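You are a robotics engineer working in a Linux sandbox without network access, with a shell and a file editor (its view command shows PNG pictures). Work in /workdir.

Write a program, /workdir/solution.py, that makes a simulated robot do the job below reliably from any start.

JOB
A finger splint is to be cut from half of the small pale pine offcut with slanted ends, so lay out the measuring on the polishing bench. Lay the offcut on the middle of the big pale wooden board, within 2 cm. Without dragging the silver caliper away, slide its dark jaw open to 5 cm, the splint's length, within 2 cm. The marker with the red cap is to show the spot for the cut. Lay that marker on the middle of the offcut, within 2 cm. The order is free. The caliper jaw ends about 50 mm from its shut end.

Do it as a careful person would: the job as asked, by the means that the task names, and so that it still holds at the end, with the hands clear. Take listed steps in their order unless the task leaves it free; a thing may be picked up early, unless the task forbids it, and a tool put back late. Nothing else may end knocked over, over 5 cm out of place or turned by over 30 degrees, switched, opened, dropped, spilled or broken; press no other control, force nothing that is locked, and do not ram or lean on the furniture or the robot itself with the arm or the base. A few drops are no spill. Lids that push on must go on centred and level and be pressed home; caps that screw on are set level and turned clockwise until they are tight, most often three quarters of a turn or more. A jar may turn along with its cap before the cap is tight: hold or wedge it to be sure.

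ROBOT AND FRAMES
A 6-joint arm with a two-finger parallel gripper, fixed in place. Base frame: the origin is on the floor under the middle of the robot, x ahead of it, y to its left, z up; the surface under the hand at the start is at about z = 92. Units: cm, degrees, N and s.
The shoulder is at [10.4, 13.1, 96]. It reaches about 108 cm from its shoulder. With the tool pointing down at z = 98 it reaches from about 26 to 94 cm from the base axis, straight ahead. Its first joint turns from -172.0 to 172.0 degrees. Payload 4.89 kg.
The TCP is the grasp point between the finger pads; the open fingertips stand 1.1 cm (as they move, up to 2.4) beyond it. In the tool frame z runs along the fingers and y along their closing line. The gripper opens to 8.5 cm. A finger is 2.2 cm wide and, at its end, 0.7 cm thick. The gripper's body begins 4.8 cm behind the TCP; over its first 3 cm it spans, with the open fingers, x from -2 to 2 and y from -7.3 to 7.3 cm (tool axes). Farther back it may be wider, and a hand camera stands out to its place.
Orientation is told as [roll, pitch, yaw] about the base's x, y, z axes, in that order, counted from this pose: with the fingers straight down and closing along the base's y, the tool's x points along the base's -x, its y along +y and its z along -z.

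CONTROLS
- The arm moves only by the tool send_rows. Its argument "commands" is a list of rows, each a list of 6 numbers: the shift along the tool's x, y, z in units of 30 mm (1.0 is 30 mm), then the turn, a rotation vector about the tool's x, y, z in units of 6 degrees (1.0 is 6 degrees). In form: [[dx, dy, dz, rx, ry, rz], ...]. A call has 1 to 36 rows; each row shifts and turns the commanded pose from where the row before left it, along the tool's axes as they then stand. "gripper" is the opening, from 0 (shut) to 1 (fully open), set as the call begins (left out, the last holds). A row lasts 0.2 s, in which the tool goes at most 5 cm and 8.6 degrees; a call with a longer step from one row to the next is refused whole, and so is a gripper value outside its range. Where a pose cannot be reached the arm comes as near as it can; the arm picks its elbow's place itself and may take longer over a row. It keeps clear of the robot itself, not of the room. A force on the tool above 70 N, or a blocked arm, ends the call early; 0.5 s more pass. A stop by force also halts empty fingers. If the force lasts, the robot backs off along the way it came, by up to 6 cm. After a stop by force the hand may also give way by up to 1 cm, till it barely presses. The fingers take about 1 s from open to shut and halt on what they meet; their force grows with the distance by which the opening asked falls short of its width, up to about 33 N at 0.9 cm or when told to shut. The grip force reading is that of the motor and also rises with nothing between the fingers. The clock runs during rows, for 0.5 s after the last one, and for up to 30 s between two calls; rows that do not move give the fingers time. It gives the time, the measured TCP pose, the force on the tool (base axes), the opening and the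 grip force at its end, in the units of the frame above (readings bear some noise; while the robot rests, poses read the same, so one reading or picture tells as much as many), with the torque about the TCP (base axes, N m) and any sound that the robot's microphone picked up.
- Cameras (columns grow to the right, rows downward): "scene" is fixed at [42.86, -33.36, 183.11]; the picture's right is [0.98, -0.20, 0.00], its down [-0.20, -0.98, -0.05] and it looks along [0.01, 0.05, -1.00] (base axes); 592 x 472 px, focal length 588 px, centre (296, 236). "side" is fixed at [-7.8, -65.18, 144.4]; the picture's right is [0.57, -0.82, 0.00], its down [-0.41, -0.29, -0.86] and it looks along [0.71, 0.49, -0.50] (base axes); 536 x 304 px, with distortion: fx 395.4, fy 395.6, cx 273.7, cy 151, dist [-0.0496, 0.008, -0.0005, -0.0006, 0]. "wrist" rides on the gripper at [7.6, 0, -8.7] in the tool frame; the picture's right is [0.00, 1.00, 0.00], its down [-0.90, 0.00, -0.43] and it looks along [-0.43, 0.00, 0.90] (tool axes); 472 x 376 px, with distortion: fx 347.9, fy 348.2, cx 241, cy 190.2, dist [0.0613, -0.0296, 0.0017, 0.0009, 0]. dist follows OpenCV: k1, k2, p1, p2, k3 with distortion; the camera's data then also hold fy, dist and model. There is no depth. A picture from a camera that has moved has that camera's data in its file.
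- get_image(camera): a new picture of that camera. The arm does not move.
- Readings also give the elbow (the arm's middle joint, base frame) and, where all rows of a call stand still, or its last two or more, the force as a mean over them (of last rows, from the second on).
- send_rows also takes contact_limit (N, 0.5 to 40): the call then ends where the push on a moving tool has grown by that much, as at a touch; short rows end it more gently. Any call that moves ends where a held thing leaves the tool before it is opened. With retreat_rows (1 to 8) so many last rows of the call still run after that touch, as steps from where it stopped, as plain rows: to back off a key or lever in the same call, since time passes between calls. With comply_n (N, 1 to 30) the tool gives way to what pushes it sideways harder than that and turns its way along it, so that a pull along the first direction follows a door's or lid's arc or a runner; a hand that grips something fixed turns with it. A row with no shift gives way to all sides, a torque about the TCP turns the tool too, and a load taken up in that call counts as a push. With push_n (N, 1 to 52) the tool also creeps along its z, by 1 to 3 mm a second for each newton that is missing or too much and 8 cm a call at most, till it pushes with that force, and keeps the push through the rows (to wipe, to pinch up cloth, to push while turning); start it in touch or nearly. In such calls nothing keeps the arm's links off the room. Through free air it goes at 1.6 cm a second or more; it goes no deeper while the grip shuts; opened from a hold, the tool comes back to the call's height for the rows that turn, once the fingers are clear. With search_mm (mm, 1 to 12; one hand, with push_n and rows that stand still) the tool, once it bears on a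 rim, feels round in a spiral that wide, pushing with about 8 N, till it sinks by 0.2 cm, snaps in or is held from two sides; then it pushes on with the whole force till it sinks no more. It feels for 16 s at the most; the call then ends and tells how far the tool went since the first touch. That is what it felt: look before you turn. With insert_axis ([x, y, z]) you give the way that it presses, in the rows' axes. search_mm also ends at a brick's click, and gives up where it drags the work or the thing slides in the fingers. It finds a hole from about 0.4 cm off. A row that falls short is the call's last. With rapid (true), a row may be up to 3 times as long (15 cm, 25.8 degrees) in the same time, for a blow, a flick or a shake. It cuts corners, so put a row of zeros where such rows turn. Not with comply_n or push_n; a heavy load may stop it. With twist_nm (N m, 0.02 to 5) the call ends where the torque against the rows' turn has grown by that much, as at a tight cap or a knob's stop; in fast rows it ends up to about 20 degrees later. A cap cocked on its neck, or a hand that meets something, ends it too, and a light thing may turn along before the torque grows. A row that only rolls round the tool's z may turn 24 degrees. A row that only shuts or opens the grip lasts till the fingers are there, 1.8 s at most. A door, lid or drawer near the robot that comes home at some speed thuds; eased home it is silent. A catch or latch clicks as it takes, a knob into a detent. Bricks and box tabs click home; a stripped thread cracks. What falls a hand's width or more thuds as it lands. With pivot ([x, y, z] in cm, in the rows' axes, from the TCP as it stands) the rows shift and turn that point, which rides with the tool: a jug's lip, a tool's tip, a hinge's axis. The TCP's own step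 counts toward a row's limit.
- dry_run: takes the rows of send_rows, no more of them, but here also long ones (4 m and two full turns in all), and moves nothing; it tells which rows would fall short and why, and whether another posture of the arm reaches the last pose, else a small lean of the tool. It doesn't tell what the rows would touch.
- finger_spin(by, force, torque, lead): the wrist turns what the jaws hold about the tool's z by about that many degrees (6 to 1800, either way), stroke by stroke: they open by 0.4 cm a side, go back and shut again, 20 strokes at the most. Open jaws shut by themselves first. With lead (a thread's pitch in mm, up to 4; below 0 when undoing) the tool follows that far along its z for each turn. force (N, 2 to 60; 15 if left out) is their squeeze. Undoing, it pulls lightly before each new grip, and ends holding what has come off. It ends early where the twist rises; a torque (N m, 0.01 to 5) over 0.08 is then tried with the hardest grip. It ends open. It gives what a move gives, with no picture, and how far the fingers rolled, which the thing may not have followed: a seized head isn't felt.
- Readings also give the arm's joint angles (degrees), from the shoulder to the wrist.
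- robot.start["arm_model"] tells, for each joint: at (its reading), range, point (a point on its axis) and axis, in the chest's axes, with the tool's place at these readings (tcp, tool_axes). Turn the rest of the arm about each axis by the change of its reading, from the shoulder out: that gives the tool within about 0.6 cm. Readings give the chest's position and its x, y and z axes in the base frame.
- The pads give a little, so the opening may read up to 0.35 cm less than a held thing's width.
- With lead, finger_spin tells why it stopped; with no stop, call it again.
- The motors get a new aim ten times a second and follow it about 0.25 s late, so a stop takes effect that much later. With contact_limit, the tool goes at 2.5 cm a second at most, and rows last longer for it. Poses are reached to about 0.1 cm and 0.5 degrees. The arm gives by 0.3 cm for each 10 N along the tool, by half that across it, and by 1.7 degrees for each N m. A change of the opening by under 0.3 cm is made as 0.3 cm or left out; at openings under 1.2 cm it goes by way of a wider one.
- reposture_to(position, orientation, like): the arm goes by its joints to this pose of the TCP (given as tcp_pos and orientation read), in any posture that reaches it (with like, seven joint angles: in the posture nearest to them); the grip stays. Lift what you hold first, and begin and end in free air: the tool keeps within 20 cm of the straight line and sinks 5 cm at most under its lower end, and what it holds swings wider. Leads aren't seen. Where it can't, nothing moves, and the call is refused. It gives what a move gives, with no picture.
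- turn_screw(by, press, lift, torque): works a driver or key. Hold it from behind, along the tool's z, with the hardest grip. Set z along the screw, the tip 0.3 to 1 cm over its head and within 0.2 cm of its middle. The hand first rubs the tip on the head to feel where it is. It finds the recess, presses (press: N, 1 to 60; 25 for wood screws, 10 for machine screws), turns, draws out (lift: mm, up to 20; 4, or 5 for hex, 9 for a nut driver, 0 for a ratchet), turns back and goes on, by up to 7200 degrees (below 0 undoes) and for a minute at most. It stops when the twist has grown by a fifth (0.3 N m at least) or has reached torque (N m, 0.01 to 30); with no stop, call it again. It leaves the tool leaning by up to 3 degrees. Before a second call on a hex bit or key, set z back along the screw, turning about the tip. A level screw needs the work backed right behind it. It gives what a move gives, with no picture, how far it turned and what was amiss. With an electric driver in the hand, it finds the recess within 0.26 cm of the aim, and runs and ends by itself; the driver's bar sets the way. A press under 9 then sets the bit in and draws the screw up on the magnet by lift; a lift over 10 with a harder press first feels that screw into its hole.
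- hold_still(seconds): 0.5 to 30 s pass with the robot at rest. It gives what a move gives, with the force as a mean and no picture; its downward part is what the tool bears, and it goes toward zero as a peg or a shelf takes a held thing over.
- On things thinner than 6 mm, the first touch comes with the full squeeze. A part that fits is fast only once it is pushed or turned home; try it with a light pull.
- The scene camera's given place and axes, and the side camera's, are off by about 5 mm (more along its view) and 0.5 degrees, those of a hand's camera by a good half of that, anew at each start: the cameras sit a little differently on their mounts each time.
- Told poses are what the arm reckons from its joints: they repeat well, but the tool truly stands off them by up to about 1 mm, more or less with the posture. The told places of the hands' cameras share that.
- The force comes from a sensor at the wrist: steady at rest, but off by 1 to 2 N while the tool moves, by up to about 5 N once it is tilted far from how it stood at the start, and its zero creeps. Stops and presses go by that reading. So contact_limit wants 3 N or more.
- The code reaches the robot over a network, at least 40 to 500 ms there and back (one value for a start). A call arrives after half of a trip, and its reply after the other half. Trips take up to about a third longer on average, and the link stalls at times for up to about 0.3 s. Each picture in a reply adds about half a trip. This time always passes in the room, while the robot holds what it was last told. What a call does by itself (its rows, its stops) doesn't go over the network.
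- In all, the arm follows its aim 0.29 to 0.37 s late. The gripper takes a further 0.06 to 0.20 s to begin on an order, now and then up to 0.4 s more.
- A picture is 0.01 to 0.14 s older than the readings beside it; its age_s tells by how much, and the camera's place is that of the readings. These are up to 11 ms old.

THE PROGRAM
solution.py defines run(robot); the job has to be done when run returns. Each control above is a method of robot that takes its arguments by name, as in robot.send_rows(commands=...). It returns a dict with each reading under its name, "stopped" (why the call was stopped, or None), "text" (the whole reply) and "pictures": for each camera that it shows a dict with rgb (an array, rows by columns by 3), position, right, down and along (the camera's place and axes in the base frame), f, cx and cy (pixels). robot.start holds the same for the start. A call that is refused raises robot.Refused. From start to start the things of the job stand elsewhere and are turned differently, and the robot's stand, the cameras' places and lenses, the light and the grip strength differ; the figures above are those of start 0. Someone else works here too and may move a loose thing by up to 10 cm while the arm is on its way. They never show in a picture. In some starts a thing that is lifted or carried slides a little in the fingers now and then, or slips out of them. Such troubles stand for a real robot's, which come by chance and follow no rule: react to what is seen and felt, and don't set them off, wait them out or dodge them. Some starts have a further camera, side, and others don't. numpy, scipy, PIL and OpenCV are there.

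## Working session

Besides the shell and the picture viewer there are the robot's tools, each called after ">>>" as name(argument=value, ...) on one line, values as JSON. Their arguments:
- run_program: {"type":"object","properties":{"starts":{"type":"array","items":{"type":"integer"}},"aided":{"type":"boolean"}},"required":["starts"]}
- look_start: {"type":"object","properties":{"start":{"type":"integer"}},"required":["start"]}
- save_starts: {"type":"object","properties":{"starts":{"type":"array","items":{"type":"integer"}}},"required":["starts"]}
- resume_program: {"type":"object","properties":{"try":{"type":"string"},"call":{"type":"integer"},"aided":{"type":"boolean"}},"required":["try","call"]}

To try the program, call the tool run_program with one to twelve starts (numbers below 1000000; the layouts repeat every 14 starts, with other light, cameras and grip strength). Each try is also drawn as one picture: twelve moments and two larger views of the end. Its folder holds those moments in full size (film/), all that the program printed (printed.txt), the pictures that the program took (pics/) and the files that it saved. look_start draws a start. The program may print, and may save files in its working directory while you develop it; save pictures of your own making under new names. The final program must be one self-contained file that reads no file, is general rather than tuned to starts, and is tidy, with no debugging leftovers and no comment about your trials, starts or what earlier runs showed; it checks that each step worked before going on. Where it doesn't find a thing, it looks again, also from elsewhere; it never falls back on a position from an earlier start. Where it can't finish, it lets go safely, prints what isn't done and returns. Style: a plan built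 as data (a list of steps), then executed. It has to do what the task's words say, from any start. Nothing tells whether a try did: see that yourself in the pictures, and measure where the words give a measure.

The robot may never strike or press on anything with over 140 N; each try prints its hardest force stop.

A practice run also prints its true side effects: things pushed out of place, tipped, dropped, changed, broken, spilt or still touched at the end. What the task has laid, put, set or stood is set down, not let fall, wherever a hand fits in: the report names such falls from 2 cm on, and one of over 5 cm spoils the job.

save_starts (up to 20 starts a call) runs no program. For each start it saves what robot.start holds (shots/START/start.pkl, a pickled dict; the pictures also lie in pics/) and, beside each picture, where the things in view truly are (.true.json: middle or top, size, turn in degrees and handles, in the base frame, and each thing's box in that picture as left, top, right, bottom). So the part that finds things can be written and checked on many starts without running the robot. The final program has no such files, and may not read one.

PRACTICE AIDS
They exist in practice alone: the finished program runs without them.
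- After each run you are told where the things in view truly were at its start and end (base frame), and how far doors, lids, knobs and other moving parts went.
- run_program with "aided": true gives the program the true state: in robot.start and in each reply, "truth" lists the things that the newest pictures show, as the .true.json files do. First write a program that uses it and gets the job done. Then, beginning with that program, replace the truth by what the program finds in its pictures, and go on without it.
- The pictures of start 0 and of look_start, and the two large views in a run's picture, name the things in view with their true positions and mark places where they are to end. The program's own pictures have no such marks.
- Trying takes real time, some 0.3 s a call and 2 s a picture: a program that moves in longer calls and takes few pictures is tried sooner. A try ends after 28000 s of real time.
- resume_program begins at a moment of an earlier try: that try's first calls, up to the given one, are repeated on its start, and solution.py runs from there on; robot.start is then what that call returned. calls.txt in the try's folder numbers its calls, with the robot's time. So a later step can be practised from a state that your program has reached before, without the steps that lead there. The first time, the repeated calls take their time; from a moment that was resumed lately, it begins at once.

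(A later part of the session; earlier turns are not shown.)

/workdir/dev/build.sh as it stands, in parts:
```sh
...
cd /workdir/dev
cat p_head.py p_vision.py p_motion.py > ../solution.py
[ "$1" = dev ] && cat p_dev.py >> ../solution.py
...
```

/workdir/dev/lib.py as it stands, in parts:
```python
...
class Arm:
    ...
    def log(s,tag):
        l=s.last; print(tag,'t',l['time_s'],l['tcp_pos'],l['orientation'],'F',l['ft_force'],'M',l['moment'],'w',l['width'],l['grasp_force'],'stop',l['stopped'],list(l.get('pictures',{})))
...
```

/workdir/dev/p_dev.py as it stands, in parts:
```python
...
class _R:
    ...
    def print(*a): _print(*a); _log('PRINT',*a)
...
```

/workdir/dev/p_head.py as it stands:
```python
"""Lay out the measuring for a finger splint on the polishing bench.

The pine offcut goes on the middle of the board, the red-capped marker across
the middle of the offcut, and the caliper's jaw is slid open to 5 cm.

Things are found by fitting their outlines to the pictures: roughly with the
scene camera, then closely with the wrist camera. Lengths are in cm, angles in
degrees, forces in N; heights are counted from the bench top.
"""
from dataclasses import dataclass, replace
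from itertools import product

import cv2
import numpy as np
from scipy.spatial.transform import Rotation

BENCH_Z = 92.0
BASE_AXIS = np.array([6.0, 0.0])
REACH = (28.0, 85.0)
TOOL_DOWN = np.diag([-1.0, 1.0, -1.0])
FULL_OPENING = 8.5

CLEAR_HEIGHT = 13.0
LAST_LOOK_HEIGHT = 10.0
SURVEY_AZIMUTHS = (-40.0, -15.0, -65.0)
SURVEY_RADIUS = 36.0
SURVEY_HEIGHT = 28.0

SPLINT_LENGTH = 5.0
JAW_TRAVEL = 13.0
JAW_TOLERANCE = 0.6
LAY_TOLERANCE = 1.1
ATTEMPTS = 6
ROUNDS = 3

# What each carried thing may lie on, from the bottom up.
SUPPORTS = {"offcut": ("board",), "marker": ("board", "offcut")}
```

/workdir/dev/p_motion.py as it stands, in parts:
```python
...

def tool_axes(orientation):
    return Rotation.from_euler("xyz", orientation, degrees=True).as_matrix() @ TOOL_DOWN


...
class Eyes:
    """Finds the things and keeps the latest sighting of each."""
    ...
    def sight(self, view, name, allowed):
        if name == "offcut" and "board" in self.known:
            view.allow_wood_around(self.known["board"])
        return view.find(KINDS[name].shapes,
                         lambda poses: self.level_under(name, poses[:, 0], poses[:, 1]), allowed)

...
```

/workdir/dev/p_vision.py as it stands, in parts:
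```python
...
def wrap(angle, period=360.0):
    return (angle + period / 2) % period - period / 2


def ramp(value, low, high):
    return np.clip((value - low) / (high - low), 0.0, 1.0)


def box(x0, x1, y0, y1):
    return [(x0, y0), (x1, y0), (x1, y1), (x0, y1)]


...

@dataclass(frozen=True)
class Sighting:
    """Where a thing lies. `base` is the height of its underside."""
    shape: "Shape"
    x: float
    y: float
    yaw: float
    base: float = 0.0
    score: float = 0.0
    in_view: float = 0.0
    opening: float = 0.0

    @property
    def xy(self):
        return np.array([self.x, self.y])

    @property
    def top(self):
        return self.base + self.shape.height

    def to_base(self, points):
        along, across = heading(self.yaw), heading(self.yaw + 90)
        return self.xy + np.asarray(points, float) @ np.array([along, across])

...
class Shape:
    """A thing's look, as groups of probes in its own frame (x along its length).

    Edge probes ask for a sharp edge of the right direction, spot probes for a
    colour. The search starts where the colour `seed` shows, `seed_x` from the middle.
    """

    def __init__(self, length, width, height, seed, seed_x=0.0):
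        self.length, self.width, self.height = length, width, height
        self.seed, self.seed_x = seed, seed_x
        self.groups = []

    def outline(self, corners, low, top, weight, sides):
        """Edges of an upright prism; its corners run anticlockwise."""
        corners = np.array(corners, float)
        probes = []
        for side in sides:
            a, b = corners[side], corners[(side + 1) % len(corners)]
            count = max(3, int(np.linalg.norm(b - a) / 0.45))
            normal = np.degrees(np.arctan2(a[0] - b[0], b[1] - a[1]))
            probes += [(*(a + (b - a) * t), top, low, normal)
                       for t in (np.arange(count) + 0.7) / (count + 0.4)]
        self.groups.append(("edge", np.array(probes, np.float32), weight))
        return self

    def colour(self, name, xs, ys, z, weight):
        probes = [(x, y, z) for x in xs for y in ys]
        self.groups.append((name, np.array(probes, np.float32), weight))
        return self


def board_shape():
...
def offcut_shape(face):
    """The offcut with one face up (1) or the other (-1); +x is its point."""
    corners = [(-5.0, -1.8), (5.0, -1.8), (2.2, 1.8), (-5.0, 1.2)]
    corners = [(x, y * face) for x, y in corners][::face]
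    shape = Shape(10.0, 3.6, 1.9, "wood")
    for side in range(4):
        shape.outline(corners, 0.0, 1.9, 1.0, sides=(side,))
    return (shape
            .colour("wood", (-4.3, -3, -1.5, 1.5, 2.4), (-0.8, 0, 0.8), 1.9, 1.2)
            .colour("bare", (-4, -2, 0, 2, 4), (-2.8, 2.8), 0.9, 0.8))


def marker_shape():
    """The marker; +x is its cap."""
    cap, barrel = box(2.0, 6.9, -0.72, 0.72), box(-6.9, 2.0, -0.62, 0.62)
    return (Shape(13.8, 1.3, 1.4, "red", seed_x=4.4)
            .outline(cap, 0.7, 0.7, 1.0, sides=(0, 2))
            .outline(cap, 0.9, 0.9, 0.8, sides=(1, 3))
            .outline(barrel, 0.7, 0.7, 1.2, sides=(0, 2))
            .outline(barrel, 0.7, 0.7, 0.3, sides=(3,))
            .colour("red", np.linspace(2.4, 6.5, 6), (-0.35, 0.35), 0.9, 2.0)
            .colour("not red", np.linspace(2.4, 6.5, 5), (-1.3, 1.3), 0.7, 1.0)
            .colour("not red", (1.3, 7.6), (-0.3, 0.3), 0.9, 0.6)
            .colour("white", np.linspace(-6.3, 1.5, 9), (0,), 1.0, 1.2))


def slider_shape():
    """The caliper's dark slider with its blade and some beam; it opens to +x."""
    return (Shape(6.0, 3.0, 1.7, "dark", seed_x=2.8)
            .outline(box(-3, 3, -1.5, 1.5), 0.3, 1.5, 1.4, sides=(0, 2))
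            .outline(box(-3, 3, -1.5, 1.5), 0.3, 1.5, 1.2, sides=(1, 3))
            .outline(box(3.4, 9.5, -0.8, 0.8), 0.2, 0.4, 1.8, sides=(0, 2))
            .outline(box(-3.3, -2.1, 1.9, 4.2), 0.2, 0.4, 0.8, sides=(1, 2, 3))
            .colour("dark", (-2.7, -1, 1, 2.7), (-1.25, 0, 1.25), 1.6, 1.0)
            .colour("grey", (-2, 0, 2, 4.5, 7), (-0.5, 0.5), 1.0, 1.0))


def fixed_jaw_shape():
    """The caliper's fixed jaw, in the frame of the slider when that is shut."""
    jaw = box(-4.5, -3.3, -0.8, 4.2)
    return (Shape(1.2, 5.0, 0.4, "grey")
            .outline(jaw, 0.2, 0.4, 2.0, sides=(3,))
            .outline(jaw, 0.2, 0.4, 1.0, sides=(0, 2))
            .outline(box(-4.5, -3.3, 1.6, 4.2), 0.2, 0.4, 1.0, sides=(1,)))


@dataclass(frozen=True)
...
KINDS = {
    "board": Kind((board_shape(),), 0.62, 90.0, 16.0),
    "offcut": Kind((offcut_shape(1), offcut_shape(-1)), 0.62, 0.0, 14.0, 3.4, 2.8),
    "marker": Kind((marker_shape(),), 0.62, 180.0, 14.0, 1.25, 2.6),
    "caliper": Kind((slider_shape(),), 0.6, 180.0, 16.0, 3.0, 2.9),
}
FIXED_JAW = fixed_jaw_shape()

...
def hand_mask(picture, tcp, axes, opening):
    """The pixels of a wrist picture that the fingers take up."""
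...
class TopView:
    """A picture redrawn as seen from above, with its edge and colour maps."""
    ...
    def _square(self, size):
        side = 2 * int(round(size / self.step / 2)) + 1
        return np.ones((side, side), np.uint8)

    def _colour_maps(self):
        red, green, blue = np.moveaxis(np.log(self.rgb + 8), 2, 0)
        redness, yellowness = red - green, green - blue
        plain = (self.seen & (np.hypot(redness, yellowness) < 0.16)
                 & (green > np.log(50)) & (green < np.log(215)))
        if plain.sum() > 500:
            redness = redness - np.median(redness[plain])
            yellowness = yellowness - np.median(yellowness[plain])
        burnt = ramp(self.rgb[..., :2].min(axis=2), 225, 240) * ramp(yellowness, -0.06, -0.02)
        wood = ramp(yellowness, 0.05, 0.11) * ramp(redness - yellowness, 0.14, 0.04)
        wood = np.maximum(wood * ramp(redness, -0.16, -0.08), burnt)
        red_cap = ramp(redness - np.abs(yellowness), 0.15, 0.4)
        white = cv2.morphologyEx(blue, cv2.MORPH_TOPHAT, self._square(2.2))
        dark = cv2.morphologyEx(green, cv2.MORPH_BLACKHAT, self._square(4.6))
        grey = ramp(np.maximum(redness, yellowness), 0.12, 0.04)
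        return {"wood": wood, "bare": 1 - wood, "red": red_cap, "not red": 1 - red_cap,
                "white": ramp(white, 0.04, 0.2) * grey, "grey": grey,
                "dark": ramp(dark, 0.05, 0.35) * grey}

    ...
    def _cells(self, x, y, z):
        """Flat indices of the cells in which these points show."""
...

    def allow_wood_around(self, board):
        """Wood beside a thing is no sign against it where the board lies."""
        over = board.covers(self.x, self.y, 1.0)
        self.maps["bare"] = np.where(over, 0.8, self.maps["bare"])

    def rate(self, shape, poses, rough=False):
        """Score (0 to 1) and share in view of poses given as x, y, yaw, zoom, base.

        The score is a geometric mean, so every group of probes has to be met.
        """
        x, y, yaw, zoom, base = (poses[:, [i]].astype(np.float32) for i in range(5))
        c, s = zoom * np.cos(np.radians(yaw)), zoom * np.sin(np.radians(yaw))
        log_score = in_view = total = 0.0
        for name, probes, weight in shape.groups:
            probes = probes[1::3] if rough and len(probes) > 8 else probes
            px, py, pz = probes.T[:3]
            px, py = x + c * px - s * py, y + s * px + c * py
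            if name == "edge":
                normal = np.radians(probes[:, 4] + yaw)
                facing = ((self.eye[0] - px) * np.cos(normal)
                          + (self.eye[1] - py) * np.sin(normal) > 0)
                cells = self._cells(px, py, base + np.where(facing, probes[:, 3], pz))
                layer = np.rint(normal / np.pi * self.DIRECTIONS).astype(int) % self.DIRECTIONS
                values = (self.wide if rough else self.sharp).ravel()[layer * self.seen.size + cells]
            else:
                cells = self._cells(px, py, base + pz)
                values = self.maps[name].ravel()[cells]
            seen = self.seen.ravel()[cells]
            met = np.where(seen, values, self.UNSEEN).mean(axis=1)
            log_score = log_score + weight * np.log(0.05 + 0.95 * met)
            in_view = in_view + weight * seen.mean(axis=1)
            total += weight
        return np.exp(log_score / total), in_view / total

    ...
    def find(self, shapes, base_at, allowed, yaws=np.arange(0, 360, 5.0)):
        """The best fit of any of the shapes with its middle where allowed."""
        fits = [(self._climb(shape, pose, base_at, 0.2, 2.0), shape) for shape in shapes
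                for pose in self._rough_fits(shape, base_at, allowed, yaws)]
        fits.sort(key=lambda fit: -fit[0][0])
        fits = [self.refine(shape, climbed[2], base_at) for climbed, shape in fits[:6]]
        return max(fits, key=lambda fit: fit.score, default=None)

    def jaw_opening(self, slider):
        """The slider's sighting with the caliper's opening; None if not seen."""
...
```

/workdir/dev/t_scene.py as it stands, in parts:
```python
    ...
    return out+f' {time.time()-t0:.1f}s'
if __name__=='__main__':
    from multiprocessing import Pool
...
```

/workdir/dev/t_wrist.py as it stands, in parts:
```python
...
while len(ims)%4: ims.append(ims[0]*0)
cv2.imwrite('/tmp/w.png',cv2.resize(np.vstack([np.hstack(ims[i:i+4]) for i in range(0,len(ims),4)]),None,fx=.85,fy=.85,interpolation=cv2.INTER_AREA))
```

```bash
cd /workdir/dev; cat > data.py <<'E'
import re,glob,pickle,numpy as np
from lib import rot_of
def entries(pattern):
    out=[]
    for d in sorted(glob.glob('/workdir/runs/'+pattern)):
        try: L=open(d+'/log.txt').read()
        except FileNotFoundError: L=open(d+'/printed.txt').read()
        seen=set()
        for m in re.finditer(r'v(\d\d\d) (sight|in_hand) (\w+) (?:\(([-\d.]+),([-\d.]+)\) yaw ([-\d.]+) b([\d.]+) s([\d.]+))?',L):
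            f=f'{d}/v{m[1]}_wrist.pkl'
            if glob.glob(f) and (f,m[3]) not in seen:
                seen.add((f,m[3])); out.append((f,m[2],m[3],float(m[8] or 0)))
    return out
def load(f):
    d=pickle.load(open(f,'rb')); return d['pictures']['wrist'],d['state'],d['T']
E
python3 - <<'E'
from data import *
import cv2
ims=[];done=set()
for f,how,name,s in entries('01[34]_*'):
    if name!='offcut' or how!='sight': continue
    p,st,T=load(f)
    if T['offcut']['centre'][2]<94 or st['tcp_pos'][2]>110: continue
    key=(f.split('/')[-2],T['marker']['centre'][2]>95)
    if key in done or (not key[1] and key[0][9:] not in ('4','8','3','7')): continue
    done.add(key); im=p['rgb'][20:300,90:390,::-1].copy(); cv2.putText(im,f'{key[0]} {s}',(4,14),0,.5,(0,255,255),1); ims.append(im)
while len(ims)%5: ims.append(ims[0]*0)
cv2.imwrite('/tmp/w.png',np.vstack([np.hstack(ims[i:i+5]) for i in range(0,len(ims),5)]))
E
```

```text
(no output)
```

View /tmp/w.png

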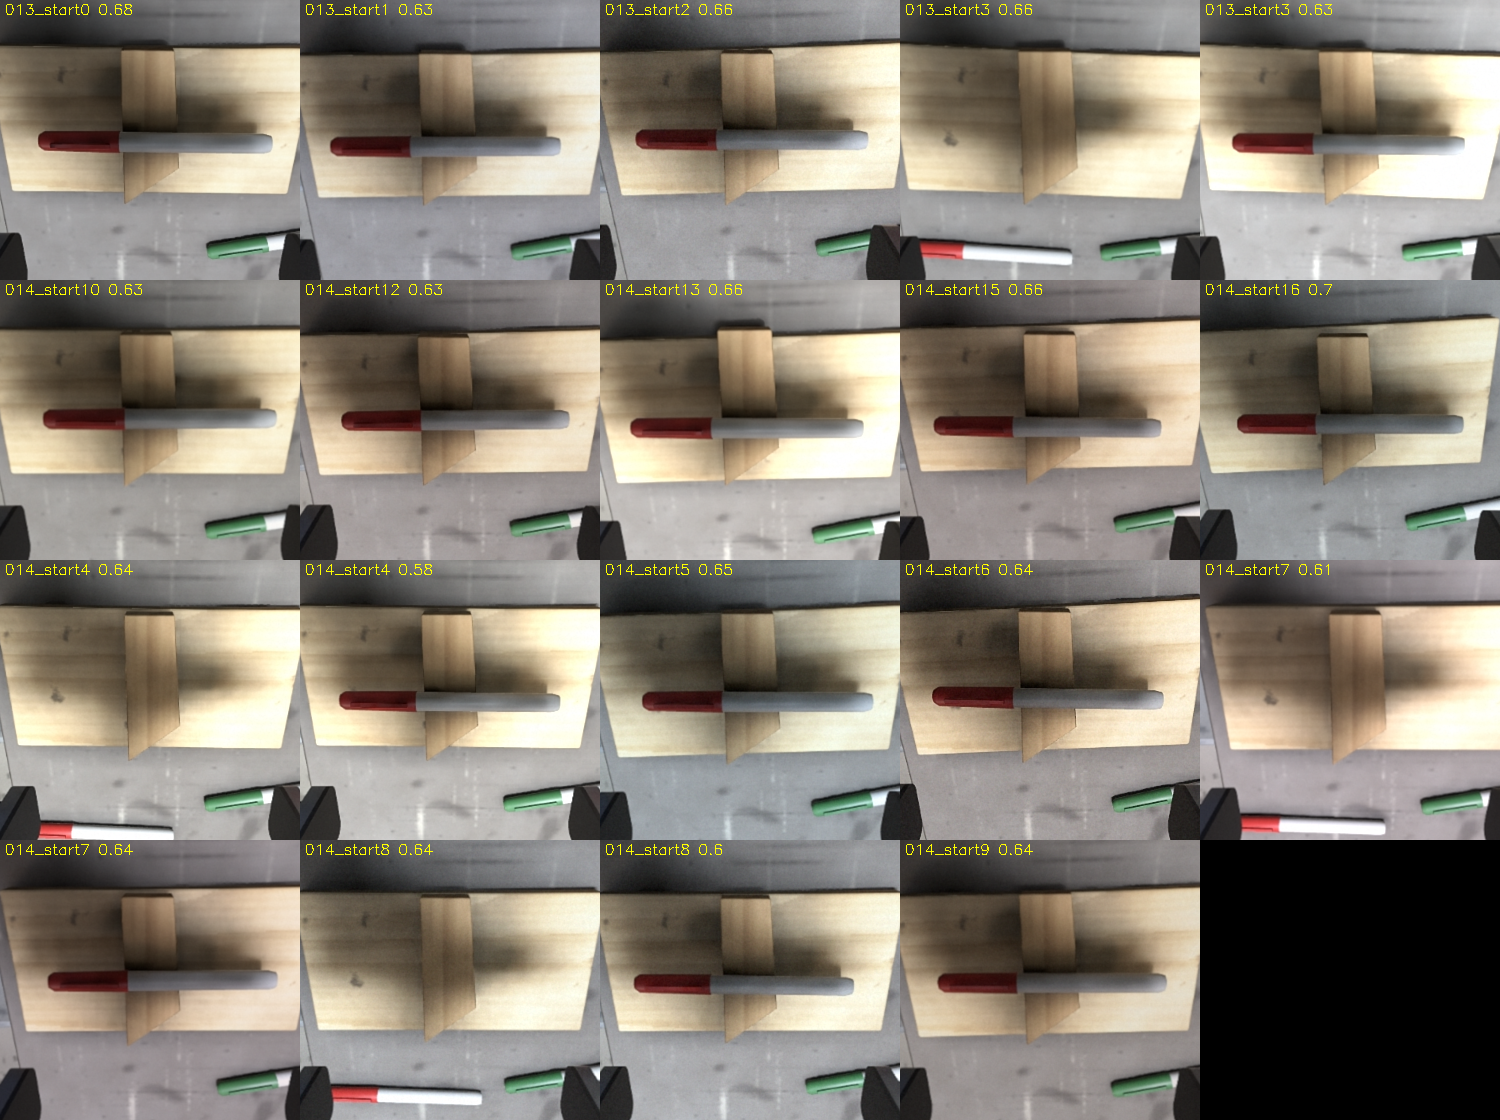

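```bash
cd /workdir/dev; python3 - <<'E'
from data import *
exec(open('p_head.py').read()+open('p_vision.py').read())
ims=[];done=set()
for f,how,name,s in entries('01[34]_*'):
    if name!='offcut' or how!='sight': continue
    p,st,T=load(f)
    if T['offcut']['centre'][2]<94 or st['tcp_pos'][2]>110: continue
    key=(f.split('/')[-2],T['marker']['centre'][2]>95)
    if key in done or key[0][9:] not in ('4','8','3','7','6'): continue
    done.add(key)
    v=TopView(p,st['tcp_pos'][:2],11,.11)
    r,g,b=np.moveaxis(np.log(cv2.GaussianBlur(v.rgb,(0,0),1.5)+8),2,0)
    th=lambda a: cv2.morphologyEx(a,cv2.MORPH_TOPHAT,v._square(5.5))
    ims.append(np.hstack([v.rgb[...,::-1],np.dstack([th(r-g)*1800]*3),np.dstack([th(r-b)*900]*3),np.dstack([v.sharp.max(0)*255]*3)]).clip(0,255).astype(np.uint8))
cv2.imwrite('/tmp/w.png',np.vstack([np.hstack(ims[i:i+2]) for i in range(0,len(ims)-1,2)]))
E
```

```text
(no output)
```

View /tmp/w.png

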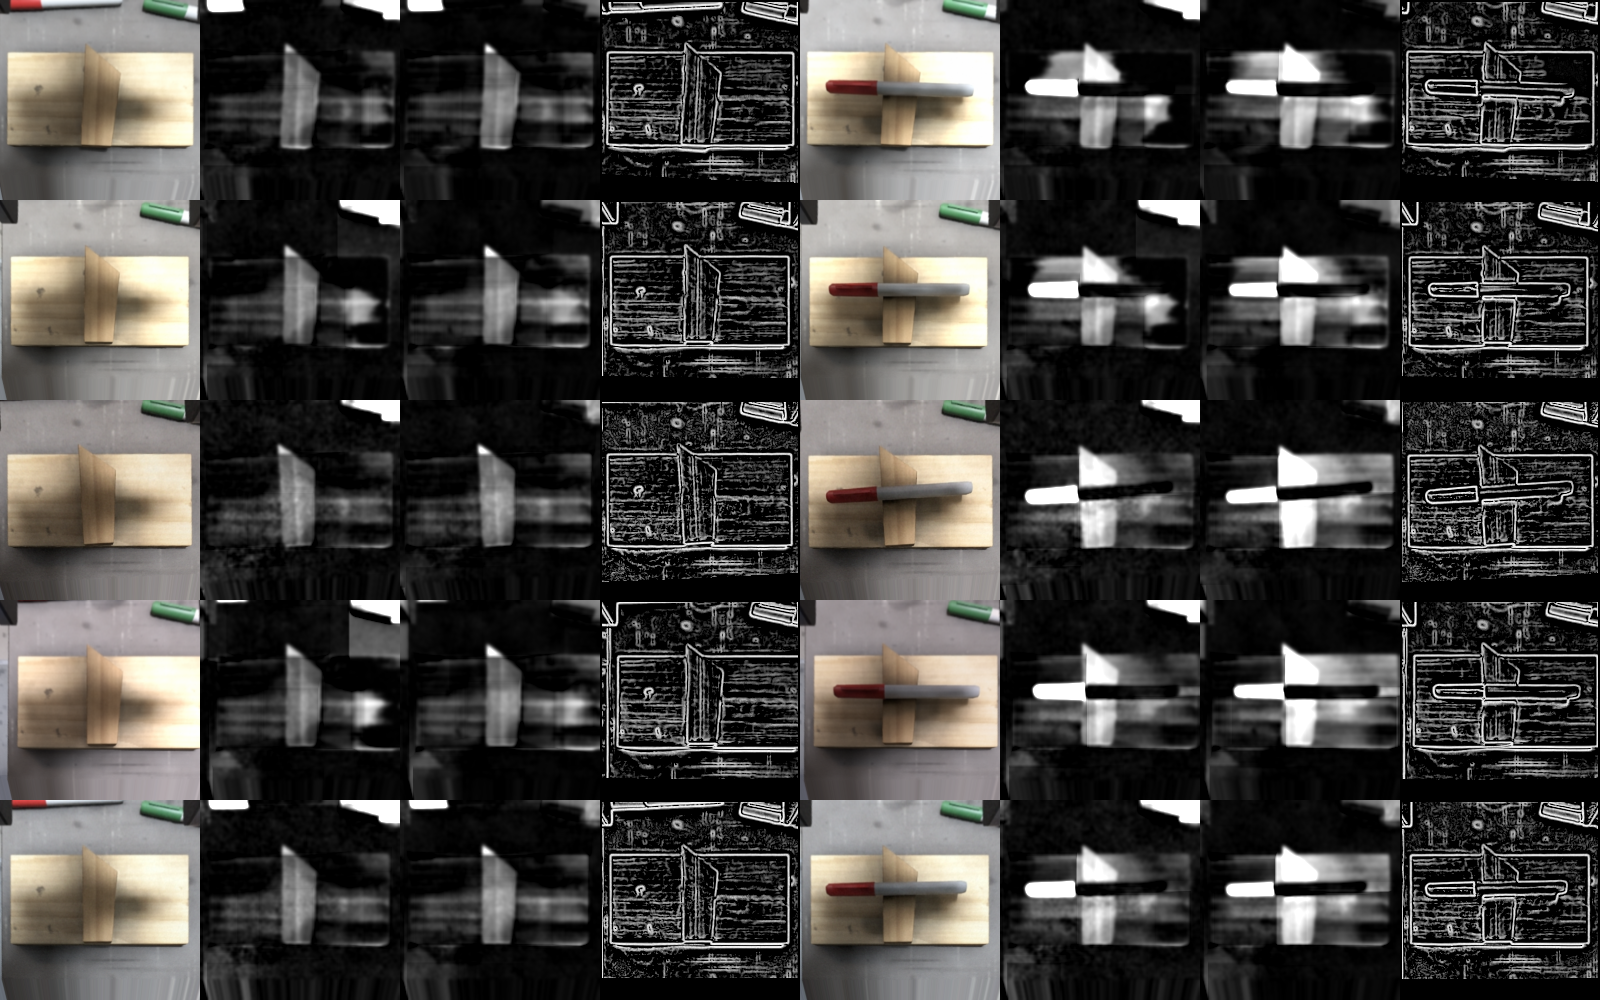

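```bash
cd /workdir/dev; python3 - <<'E'
s=open('p_vision.py').read()
s=s.replace('''    def outline(self, corners, low, top, weight, sides):''','''    def outline(self, corners, low, top, weight, sides, cue="edge"):''')
s=s.replace('''self.groups.append(("edge", np.array''','''self.groups.append((cue, np.array''')
s=s.replace('''    Edge probes ask for a sharp edge of the right direction, spot probes for a
    colour. The search starts where the colour `seed` shows, `seed_x` from the middle.''','''    Outline probes ask for a sharp edge of the right direction, or for a warmer
    colour inside than outside; colour probes ask for a colour. The search
    starts where the colour `seed` shows, which lies `seed_x` from the middle.''')
s=s.replace('''        shape.outline(corners, 0.0, 1.9, 1.0, sides=(side,))
    return (shape
            .colour("wood", (-4.3, -3, -1.5, 1.5, 2.4), (-0.8, 0, 0.8), 1.9, 1.2)
            .colour("bare", (-4, -2, 0, 2, 4), (-2.8, 2.8), 0.9, 0.8))
''','''        shape.outline(corners, 0.0, 1.9, 1.0, sides=(side,))
        shape.outline(corners, 0.0, 1.9, 0.7, sides=(side,), cue="warmer")
    return shape.colour("wood", (-4.3, -3, -1.5, 1.5, 2.4), (-0.8, 0, 0.8), 1.9, 1.8)
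''')
a=s.index('    def allow_wood_around'); b=s.index('    def rate(')
s=s[:a]+'''    def _probe_outline(self, cue, x, y, normal, heights, rough):
        """What shows along an outline: its foot where it faces the camera, else its top."""
        nx, ny = np.cos(normal), np.sin(normal)
        z = np.where((self.eye[0] - x) * nx + (self.eye[1] - y) * ny > 0, *heights)
        cells = self._cells(x, y, z)
        if cue == "edge":
            layer = np.rint(normal / np.pi * self.DIRECTIONS).astype(int) % self.DIRECTIONS
            return cells, (self.wide if rough else self.sharp).ravel()[layer * self.seen.size + cells]
        inside, outside = (self.maps["warmth"].ravel()[self._cells(x + nx * away, y + ny * away, z)]
                           for away in (-0.55, 0.55))
        return cells, ramp(inside - outside, 0.02, 0.09)

'''+s[b:]
a=s.index('            if name == "edge":'); b=s.index('            seen = self.seen.ravel()[cells]')
s=s[:a]+'''            if name in self.maps:
                cells = self._cells(px, py, base + pz)
                values = self.maps[name].ravel()[cells]
            else:
                cells, values = self._probe_outline(name, px, py, np.radians(probes[:, 4] + yaw),
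                                                    (base + probes[:, 3], base + pz), rough)
'''+s[b:]
s=s.replace('''                "dark": ramp(dark, 0.05, 0.35) * grey}''','''                "dark": ramp(dark, 0.05, 0.35) * grey,
                "warmth": cv2.GaussianBlur(red - blue, (0, 0), 0.12 / self.step)}''')
open('p_vision.py','w').write(s)
m=open('p_motion.py').read()
m=m.replace('''        if name == "offcut" and "board" in self.known:
            view.allow_wood_around(self.known["board"])
''','')
open('p_motion.py','w').write(m)
E
cat > t_all.py <<'E'
import sys,collections
from data import *
exec(open('p_head.py').read()+open('p_vision.py').read()+open('p_motion.py').read())
def known(T):
    k={}
    for n,t in T.items():
        c=t['centre']; base={'board':0,'offcut':round(c[2]-92.93,1),'marker':round(c[2]-92.72,1),'caliper':0}[n]
        k[n]=Sighting(KINDS[n].shapes[0],c[0]-(.2 if n=='caliper' else 0),c[1]+(.1 if n=='caliper' else 0),t.get('yaw',180),max(base,0))
    return k
def one(e):
    f,how,name,_=e
    p,st,T=load(f); tcp=np.array(st['tcp_pos'])
    if tcp[2]>117: return []
    v=TopView(p,tcp[:2],21,.08,hand_mask(p,tcp,tool_axes(st['orientation']),st['width']))
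    E=Eyes.__new__(Eyes); E.known=K=known(T); out=[]
    near=lambda x,y: np.hypot(x-tcp[0],y-tcp[1])<13
    if name not in K or (NAMES and name not in NAMES and how!='sight'): return []
    t=K[name]
    if how=='in_hand':
        g=v.find(KINDS[name].shapes[:1],lambda P:np.full(len(P),t.base),lambda x,y:np.hypot(x-tcp[0],y-tcp[1])<4.5,t.yaw+np.arange(-15,16,5.))
        return [((name,'hand'),f,g.score,np.linalg.norm(g.xy-t.xy),g.in_view,0)]
    if np.linalg.norm(t.xy-tcp[:2])<3 and (not NAMES or name in NAMES):
        g=E.sight(v,name,near); o=0
        if name=='caliper':
            j=v.jaw_opening(g); o=j.opening-T[name]['now'] if j else 9
        out.append(((name,'low' if tcp[2]-t.base<103 else 'hov','b%d'%round(t.base)),f,g.score if g else 0,np.linalg.norm(g.xy-t.xy) if g else 99,g.in_view if g else 0,o,wrap(g.yaw-t.yaw,180) if g else 0))
    for n in NAMES or KINDS:
        if n in K:
            g=E.sight(v,n,lambda x,y: near(x,y)&(np.hypot(x-K[n].x,y-K[n].y)>(9 if n=='board' else 4)))
            if g: out.append(((n,'FALSE'),f,g.score+.3*(1-g.in_view)*0,0,g.in_view,g))
    return out
NAMES=[a for a in sys.argv[3:]]
if __name__=='__main__':
    from multiprocessing import Pool
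    cv2.setNumThreads(1)
    es=[];cnt=collections.Counter()
    for pat in sys.argv[1].split(','):
      for e in entries(pat):
        k=(e[0].split('/')[-2],e[2]); cnt[k]+=1
        if cnt[k]<=int(sys.argv[2]): es.append(e)
    R=collections.defaultdict(list)
    for o in Pool(2).imap(one,es,4):
        for r in o: R[r[0]].append(r[1:])
    sh=lambda f:f.split('runs/')[1].replace('_wrist.pkl','').replace('start','')
    for k in sorted(R):
        r=R[k]; sc=np.array([x[1] for x in r]); er=np.array([x[2] for x in r])
        if k[1]=='FALSE':
            print(k,len(r),'p50 %.2f p95 %.2f'%tuple(np.percentile(sc,[50,95])),[(sh(x[0]),'%.2f v%.2f (%.0f,%.0f,%.0f)'%(x[1],x[3],x[4].x,x[4].y,x[4].yaw)) for x in sorted(r,key=lambda x:-x[1])[:3]])
        else:
            print(k,len(r),'score min %.2f p10 %.2f p50 %.2f'%(sc.min(),*np.percentile(sc,[10,50])),'err p50 %.2f max %.2f'%(np.median(er),er.max()),'view min %.2f'%min(x[3] for x in r),sh(r[sc.argmin()][0]),sh(r[er.argmax()][0]),
              ('yaw %.1f'%np.mean([x[5] for x in r]) if len(r[0])>5 else ''),('open',np.percentile([x[4] for x in r],[0,10,50,90,100]).round(2)) if k[0]=='caliper' else '')
E
time OMP_NUM_THREADS=1 python3 t_all.py '01[34]_*' 6
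```

```text
('board', 'FALSE') 294 p50 0.47 p95 0.53 [('014_16/v005', '0.55 v0.74 (64,-32,-1)'), ('014_16/v006', '0.55 v0.73 (64,-32,-180)'), ('014_14/v007', '0.54 v0.73 (64,-33,180)')]
('board', 'hov', 'b0') 57 score min 0.71 p10 0.79 p50 0.84 err p50 0.28 max 0.76 view min 1.00 014_4/v001 014_14/v005 yaw 0.1 
('caliper', 'FALSE') 294 p50 0.47 p95 0.54 [('014_4/v049', '0.60 v0.74 (51,-55,0)'), ('014_4/v048', '0.59 v0.85 (51,-55,1)'), ('013_0/v008', '0.56 v0.62 (40,-52,-0)')]
('caliper', 'hov', 'b0') 57 score min 0.65 p10 0.68 p50 0.72 err p50 0.31 max 0.76 view min 0.94 014_8/v170 014_14/v043 yaw 1.3 ('open', array([-0.46, -0.15, -0.01,  0.14,  0.24]))
('caliper', 'low', 'b0') 29 score min 0.58 p10 0.62 p50 0.67 err p50 0.30 max 0.63 view min 0.96 014_8/v169 014_7/v018 yaw 1.2 ('open', array([-0.34, -0.14,  0.02,  0.14,  0.18]))
('marker', 'FALSE') 224 p50 0.46 p95 0.69 [('014_14/v044', '0.77 v1.00 (55,-31,179)'), ('014_12/v010', '0.71 v0.73 (40,-39,-1)'), ('013_0/v008', '0.70 v0.76 (41,-44,-4)')]
('marker', 'hand') 14 score min 0.70 p10 0.71 p50 0.73 err p50 0.30 max 0.65 view min 0.77 014_13/v010 013_3/v014  
('marker', 'hov', 'b0') 22 score min 0.73 p10 0.74 p50 0.76 err p50 0.27 max 0.60 view min 1.00 014_6/v012 014_14/v012 yaw 0.4 
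('marker', 'hov', 'b4') 28 score min 0.65 p10 0.68 p50 0.69 err p50 0.31 max 0.56 view min 1.00 014_13/v012 014_7/v014 yaw -0.5 
('marker', 'low', 'b0') 19 score min 0.74 p10 0.74 p50 0.76 err p50 0.26 max 0.58 view min 1.00 014_4/v009 014_14/v009 yaw 0.2 
('offcut', 'FALSE') 294 p50 0.48 p95 0.60 [('014_7/v011', '0.64 v0.78 (50,-36,3)'), ('014_16/v018', '0.64 v1.00 (59,-35,-180)'), ('014_4/v009', '0.64 v0.63 (48,-41,175)')]
('offcut', 'hand') 16 score min 0.69 p10 0.71 p50 0.72 err p50 0.32 max 0.52 view min 0.76 014_6/v008 014_7/v004  
('offcut', 'hov', 'b0') 20 score min 0.82 p10 0.86 p50 0.89 err p50 0.24 max 0.82 view min 1.00 014_6/v005 014_14/v002 yaw 0.0 
('offcut', 'hov', 'b2') 39 score min 0.70 p10 0.72 p50 0.77 err p50 0.34 max 0.84 view min 1.00 014_10/v011 014_14/v006 yaw -0.1 
('offcut', 'low', 'b0') 19 score min 0.83 p10 0.84 p50 0.86 err p50 0.23 max 0.76 view min 1.00 014_4/v003 014_14/v003 yaw -0.1 
real	3m9.731s
user	6m8.936s
sys	0m6.107s
```

```bash
cd /workdir/dev; cat > t_prof.py <<'E'
import sys,collections
from t_all import *
def views(name,n=2):
    cnt=collections.Counter()
    for f,how,nm,_ in entries('01[34]_*'):
        if nm!=name or how!='sight': continue
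        p,st,T=load(f); tcp=np.array(st['tcp_pos']); K=known(T)
        if np.linalg.norm(K[name].xy-tcp[:2])>3 or tcp[2]-K[name].base<103: continue
        k=(f.split('/')[-2],K[name].base>1,T[name].get('now',0)>1); cnt[k]+=1
        if cnt[k]>1: continue
        v=TopView(p,tcp[:2],16,.08,hand_mask(p,tcp,tool_axes(st['orientation']),st['width']))
        t=K[name]; g=v.find(KINDS[name].shapes,lambda P:np.full(len(P),t.base),lambda x,y:np.hypot(x-t.x,y-t.y)<2,t.yaw+np.arange(-5,6,5.))
        yield v,g,k
for name in ('marker','caliper'):
    acc=collections.defaultdict(list); pics=collections.defaultdict(list)
    for v,g,k in views(name):
        X,Y=np.meshgrid(np.arange(-11,11,.04),np.arange(5,-3,-.04) if name=='caliper' else np.arange(2,-2,-.04))
        P=g.to_base(np.c_[X.ravel(),Y.ravel()]); c=v._cells(P[:,0],P[:,1],g.base+(.7 if name=='marker' else .4))
        pics[k[1] or k[2]].append(v.rgb.reshape(-1,3)[c].reshape(*X.shape,3))
        for i,(cue,pr,w) in enumerate(g.shape.groups):
            sh=Shape(0,0,0,''); sh.groups=[(cue,pr,1)]
            acc[(i,cue,k[1] or k[2])].append(v.rate(sh,np.array([[g.x,g.y,g.yaw,1,g.base]]))[0][0])
    print(name,{k:round(float(np.mean(a)),2) for k,a in sorted(acc.items())})
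    ims=[]
    for k,a in pics.items():
        im=cv2.resize(np.mean(a,0)[...,::-1].astype(np.uint8),None,fx=2,fy=2); y0=5 if name=='caliper' else 2
        for x in range(-10,11): cv2.line(im,((x+11)*50,0),((x+11)*50,8),(0,255,255)); cv2.putText(im,str(x),((x+11)*50-6,22),0,.4,(0,255,255))
        for y in range(-2,5): cv2.line(im,(0,(y0-y)*50),(12,(y0-y)*50),(0,255,255))
        for cue,pr,w in KINDS[name].shapes[0].groups:
            if cue=='edge':
                for q in pr: cv2.circle(im,(int((q[0]+11)*50),int((y0-q[1])*50)),1,(0,255,0),-1)
        ims.append(im)
    cv2.imwrite(f'/tmp/{name}.png',np.vstack(ims))
cv2.imwrite('/tmp/w.png',np.vstack([cv2.imread('/tmp/marker.png'),cv2.imread('/tmp/caliper.png')]))
E
python3 t_prof.py
```

```text
marker {(0, 'edge', False): 0.46, (0, 'edge', True): 0.44, (1, 'edge', False): 0.35, (1, 'edge', True): 0.41, (2, 'edge', False): 0.64, (2, 'edge', True): 0.6, (3, 'edge', False): 0.08, (3, 'edge', True): 0.06, (4, 'red', False): 1.0, (4, 'red', True): 0.99, (5, 'not red', False): 1.0, (5, 'not red', True): 1.0, (6, 'not red', False): 1.0, (6, 'not red', True): 1.0, (7, 'white', False): 1.0, (7, 'white', True): 0.75}
caliper {(0, 'edge', False): 0.67, (0, 'edge', True): 0.73, (1, 'edge', False): 0.28, (1, 'edge', True): 0.27, (2, 'edge', False): 0.83, (2, 'edge', True): 0.8, (3, 'edge', False): 0.63, (3, 'edge', True): 0.54, (4, 'dark', False): 0.87, (4, 'dark', True): 0.77, (5, 'grey', False): 1.0, (5, 'grey', True): 1.0}
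```

View /tmp/w.png

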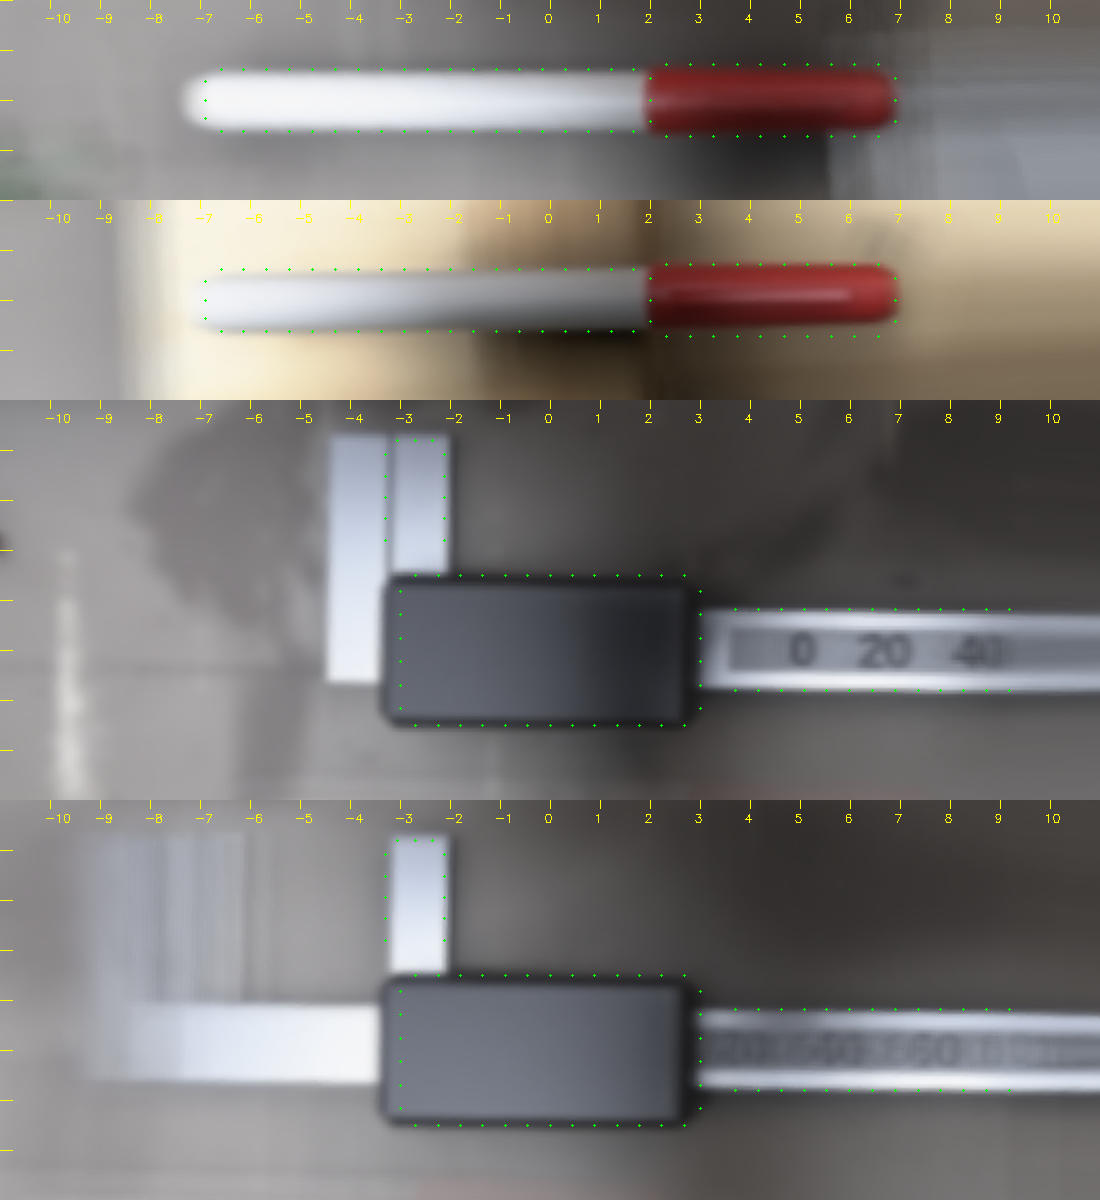

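```bash
cd /workdir/dev; python3 - <<'E'
s=open('p_vision.py').read()
a=s.index('def marker_shape'); b=s.index('@dataclass(frozen=True)\nclass Kind')
s=s[:a]+'''def marker_shape():
    """The marker; +x is its cap."""
    return (Shape(13.8, 1.3, 1.4, "red", seed_x=4.4)
            .outline(box(2.0, 6.4, -0.65, 0.65), 0.7, 0.7, 1.0, sides=(0, 2))
            .outline(box(2.0, 6.9, -0.4, 0.4), 1.2, 1.2, 0.4, sides=(3,))
            .outline(box(-6.5, 2.0, -0.58, 0.58), 0.66, 0.66, 0.8, sides=(0,))
            .outline(box(-6.5, 2.0, -0.58, 0.58), 0.66, 0.66, 0.8, sides=(2,))
            .outline(box(-6.9, 6.9, -0.3, 0.3), 0.6, 1.0, 0.5, sides=(1, 3))
            .colour("red", np.linspace(2.4, 6.5, 6), (-0.35, 0.35), 0.9, 2.0)
            .colour("not red", np.linspace(2.4, 6.5, 5), (-1.3, 1.3), 0.7, 1.0)
            .colour("not red", (1.3, 7.6), (-0.3, 0.3), 0.9, 0.6)
            .colour("white", np.linspace(-6.3, 1.5, 9), (0,), 1.0, 1.2))


def slider_shape():
    """The caliper's dark slider with its blade and some beam; it opens to +x."""
    return (Shape(6.0, 3.0, 1.7, "dark", seed_x=2.8)
            .outline(box(-2.8, 2.8, -1.48, 1.48), 0.3, 1.4, 1.4, sides=(0, 2))
            .outline(box(-2.95, 2.95, -0.8, 0.8), 0.4, 1.5, 1.0, sides=(1, 3))
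            .outline(box(3.4, 9.5, -0.78, 0.78), 0.3, 0.4, 1.8, sides=(0, 2))
            .outline(box(-3.25, -2.08, 1.9, 4.25), 0.3, 0.4, 1.0, sides=(1, 2, 3))
            .colour("dark", (-2.7, -1, 1, 2.7), (-1.25, 0, 1.25), 1.6, 1.0)
            .colour("grey", (-2, 0, 2, 4.5, 7), (-0.5, 0.5), 1.0, 1.0))


def fixed_jaw_shape():
    """The caliper's fixed jaw, in the frame of the slider when that is shut."""
    return (Shape(1.2, 5.0, 0.4, "grey")
            .outline(box(-4.47, -3.3, -0.7, 4.2), 0.3, 0.4, 2.0, sides=(3,))
            .outline(box(-4.47, -3.3, -0.78, 4.25), 0.3, 0.4, 0.7, sides=(0, 2))
            .outline(box(-4.47, -3.3, 1.6, 4.2), 0.3, 0.4, 1.0, sides=(1,)))


'''+s[b:]
a=s.index('@dataclass(frozen=True)\nclass Kind'); b=s.index('FIXED_JAW =')
s=s[:a]+'''@dataclass(frozen=True)
class Kind:
    """How a thing is looked at and held."""
    shapes: tuple
    sure_score: float
    hand_turn: float            # the hand's yaw less the thing's
    view_height: float
    grip_width: float = 0.0
    grip_heights: tuple = ()    # best and highest TCP over the thing's underside
    grip_places: tuple = ()     # along the thing, best first


KINDS = {
    "board": Kind((board_shape(),), 0.62, 90.0, 16.0),
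    "offcut": Kind((offcut_shape(1), offcut_shape(-1)), 0.66, 0.0, 14.0,
                   3.4, (2.8, 3.5), (0.0, -3.2, 1.2)),
    "marker": Kind((marker_shape(),), 0.66, 180.0, 14.0,
                   1.25, (2.6, 2.85), (0.0, 3.2, -3.0, 5.0, -5.0)),
    "caliper": Kind((slider_shape(),), 0.62, 180.0, 16.0, 3.0, (2.9, 3.4), (0.0, 1.7)),
}
'''+s[b:]
open('p_vision.py','w').write(s)
E
python3 t_prof.py; time OMP_NUM_THREADS=1 python3 t_all.py '01[34]_*' 6 marker caliper
```

```text
marker {(0, 'edge', False): 0.78, (0, 'edge', True): 0.68, (1, 'edge', False): 0.69, (1, 'edge', True): 0.65, (2, 'edge', False): 0.8, (2, 'edge', True): 0.66, (3, 'edge', False): 0.82, (3, 'edge', True): 0.61, (4, 'edge', False): 0.32, (4, 'edge', True): 0.25, (5, 'red', False): 1.0, (5, 'red', True): 1.0, (6, 'not red', False): 1.0, (6, 'not red', True): 1.0, (7, 'not red', False): 1.0, (7, 'not red', True): 1.0, (8, 'white', False): 1.0, (8, 'white', True): 0.73}
caliper {(0, 'edge', False): 0.72, (0, 'edge', True): 0.68, (1, 'edge', False): 0.68, (1, 'edge', True): 0.6, (2, 'edge', False): 0.83, (2, 'edge', True): 0.83, (3, 'edge', False): 0.64, (3, 'edge', True): 0.66, (4, 'dark', False): 0.88, (4, 'dark', True): 0.75, (5, 'grey', False): 1.0, (5, 'grey', True): 1.0}
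('caliper', 'FALSE') 294 p50 0.48 p95 0.55 [('014_4/v049', '0.60 v0.73 (51,-55,0)'), ('014_4/v048', '0.59 v0.74 (51,-55,0)'), ('014_7/v011', '0.58 v0.51 (40,-52,0)')]
('caliper', 'hov', 'b0') 57 score min 0.75 p10 0.78 p50 0.81 err p50 0.31 max 0.77 view min 0.94 014_4/v048 014_14/v043 yaw 1.2 ('open', array([-0.3 , -0.14,  0.04,  0.13,  0.24]))
('caliper', 'low', 'b0') 29 score min 0.68 p10 0.70 p50 0.74 err p50 0.30 max 0.63 view min 0.95 014_8/v171 014_14/v029 yaw 1.2 ('open', array([-0.3 , -0.11,  0.02,  0.09,  0.15]))
('marker', 'FALSE') 224 p50 0.45 p95 0.71 [('014_14/v044', '0.78 v1.00 (54,-31,177)'), ('014_14/v008', '0.74 v0.72 (41,-44,-3)'), ('014_12/v010', '0.73 v0.71 (40,-39,-1)')]
('marker', 'hand') 14 score min 0.74 p10 0.76 p50 0.77 err p50 0.27 max 0.41 view min 0.78 014_8/v016 013_3/v014  
('marker', 'hov', 'b0') 22 score min 0.87 p10 0.87 p50 0.89 err p50 0.26 max 0.68 view min 1.00 014_16/v008 014_14/v008 yaw 0.3 
('marker', 'hov', 'b4') 28 score min 0.74 p10 0.76 p50 0.78 err p50 0.28 max 0.55 view min 1.00 014_8/v264 014_7/v014 yaw 0.1 
('marker', 'low', 'b0') 19 score min 0.86 p10 0.87 p50 0.89 err p50 0.26 max 0.67 view min 1.00 014_14/v009 014_14/v013 yaw 0.2 
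real	1m6.710s
user	2m3.401s
sys	0m7.485s
```

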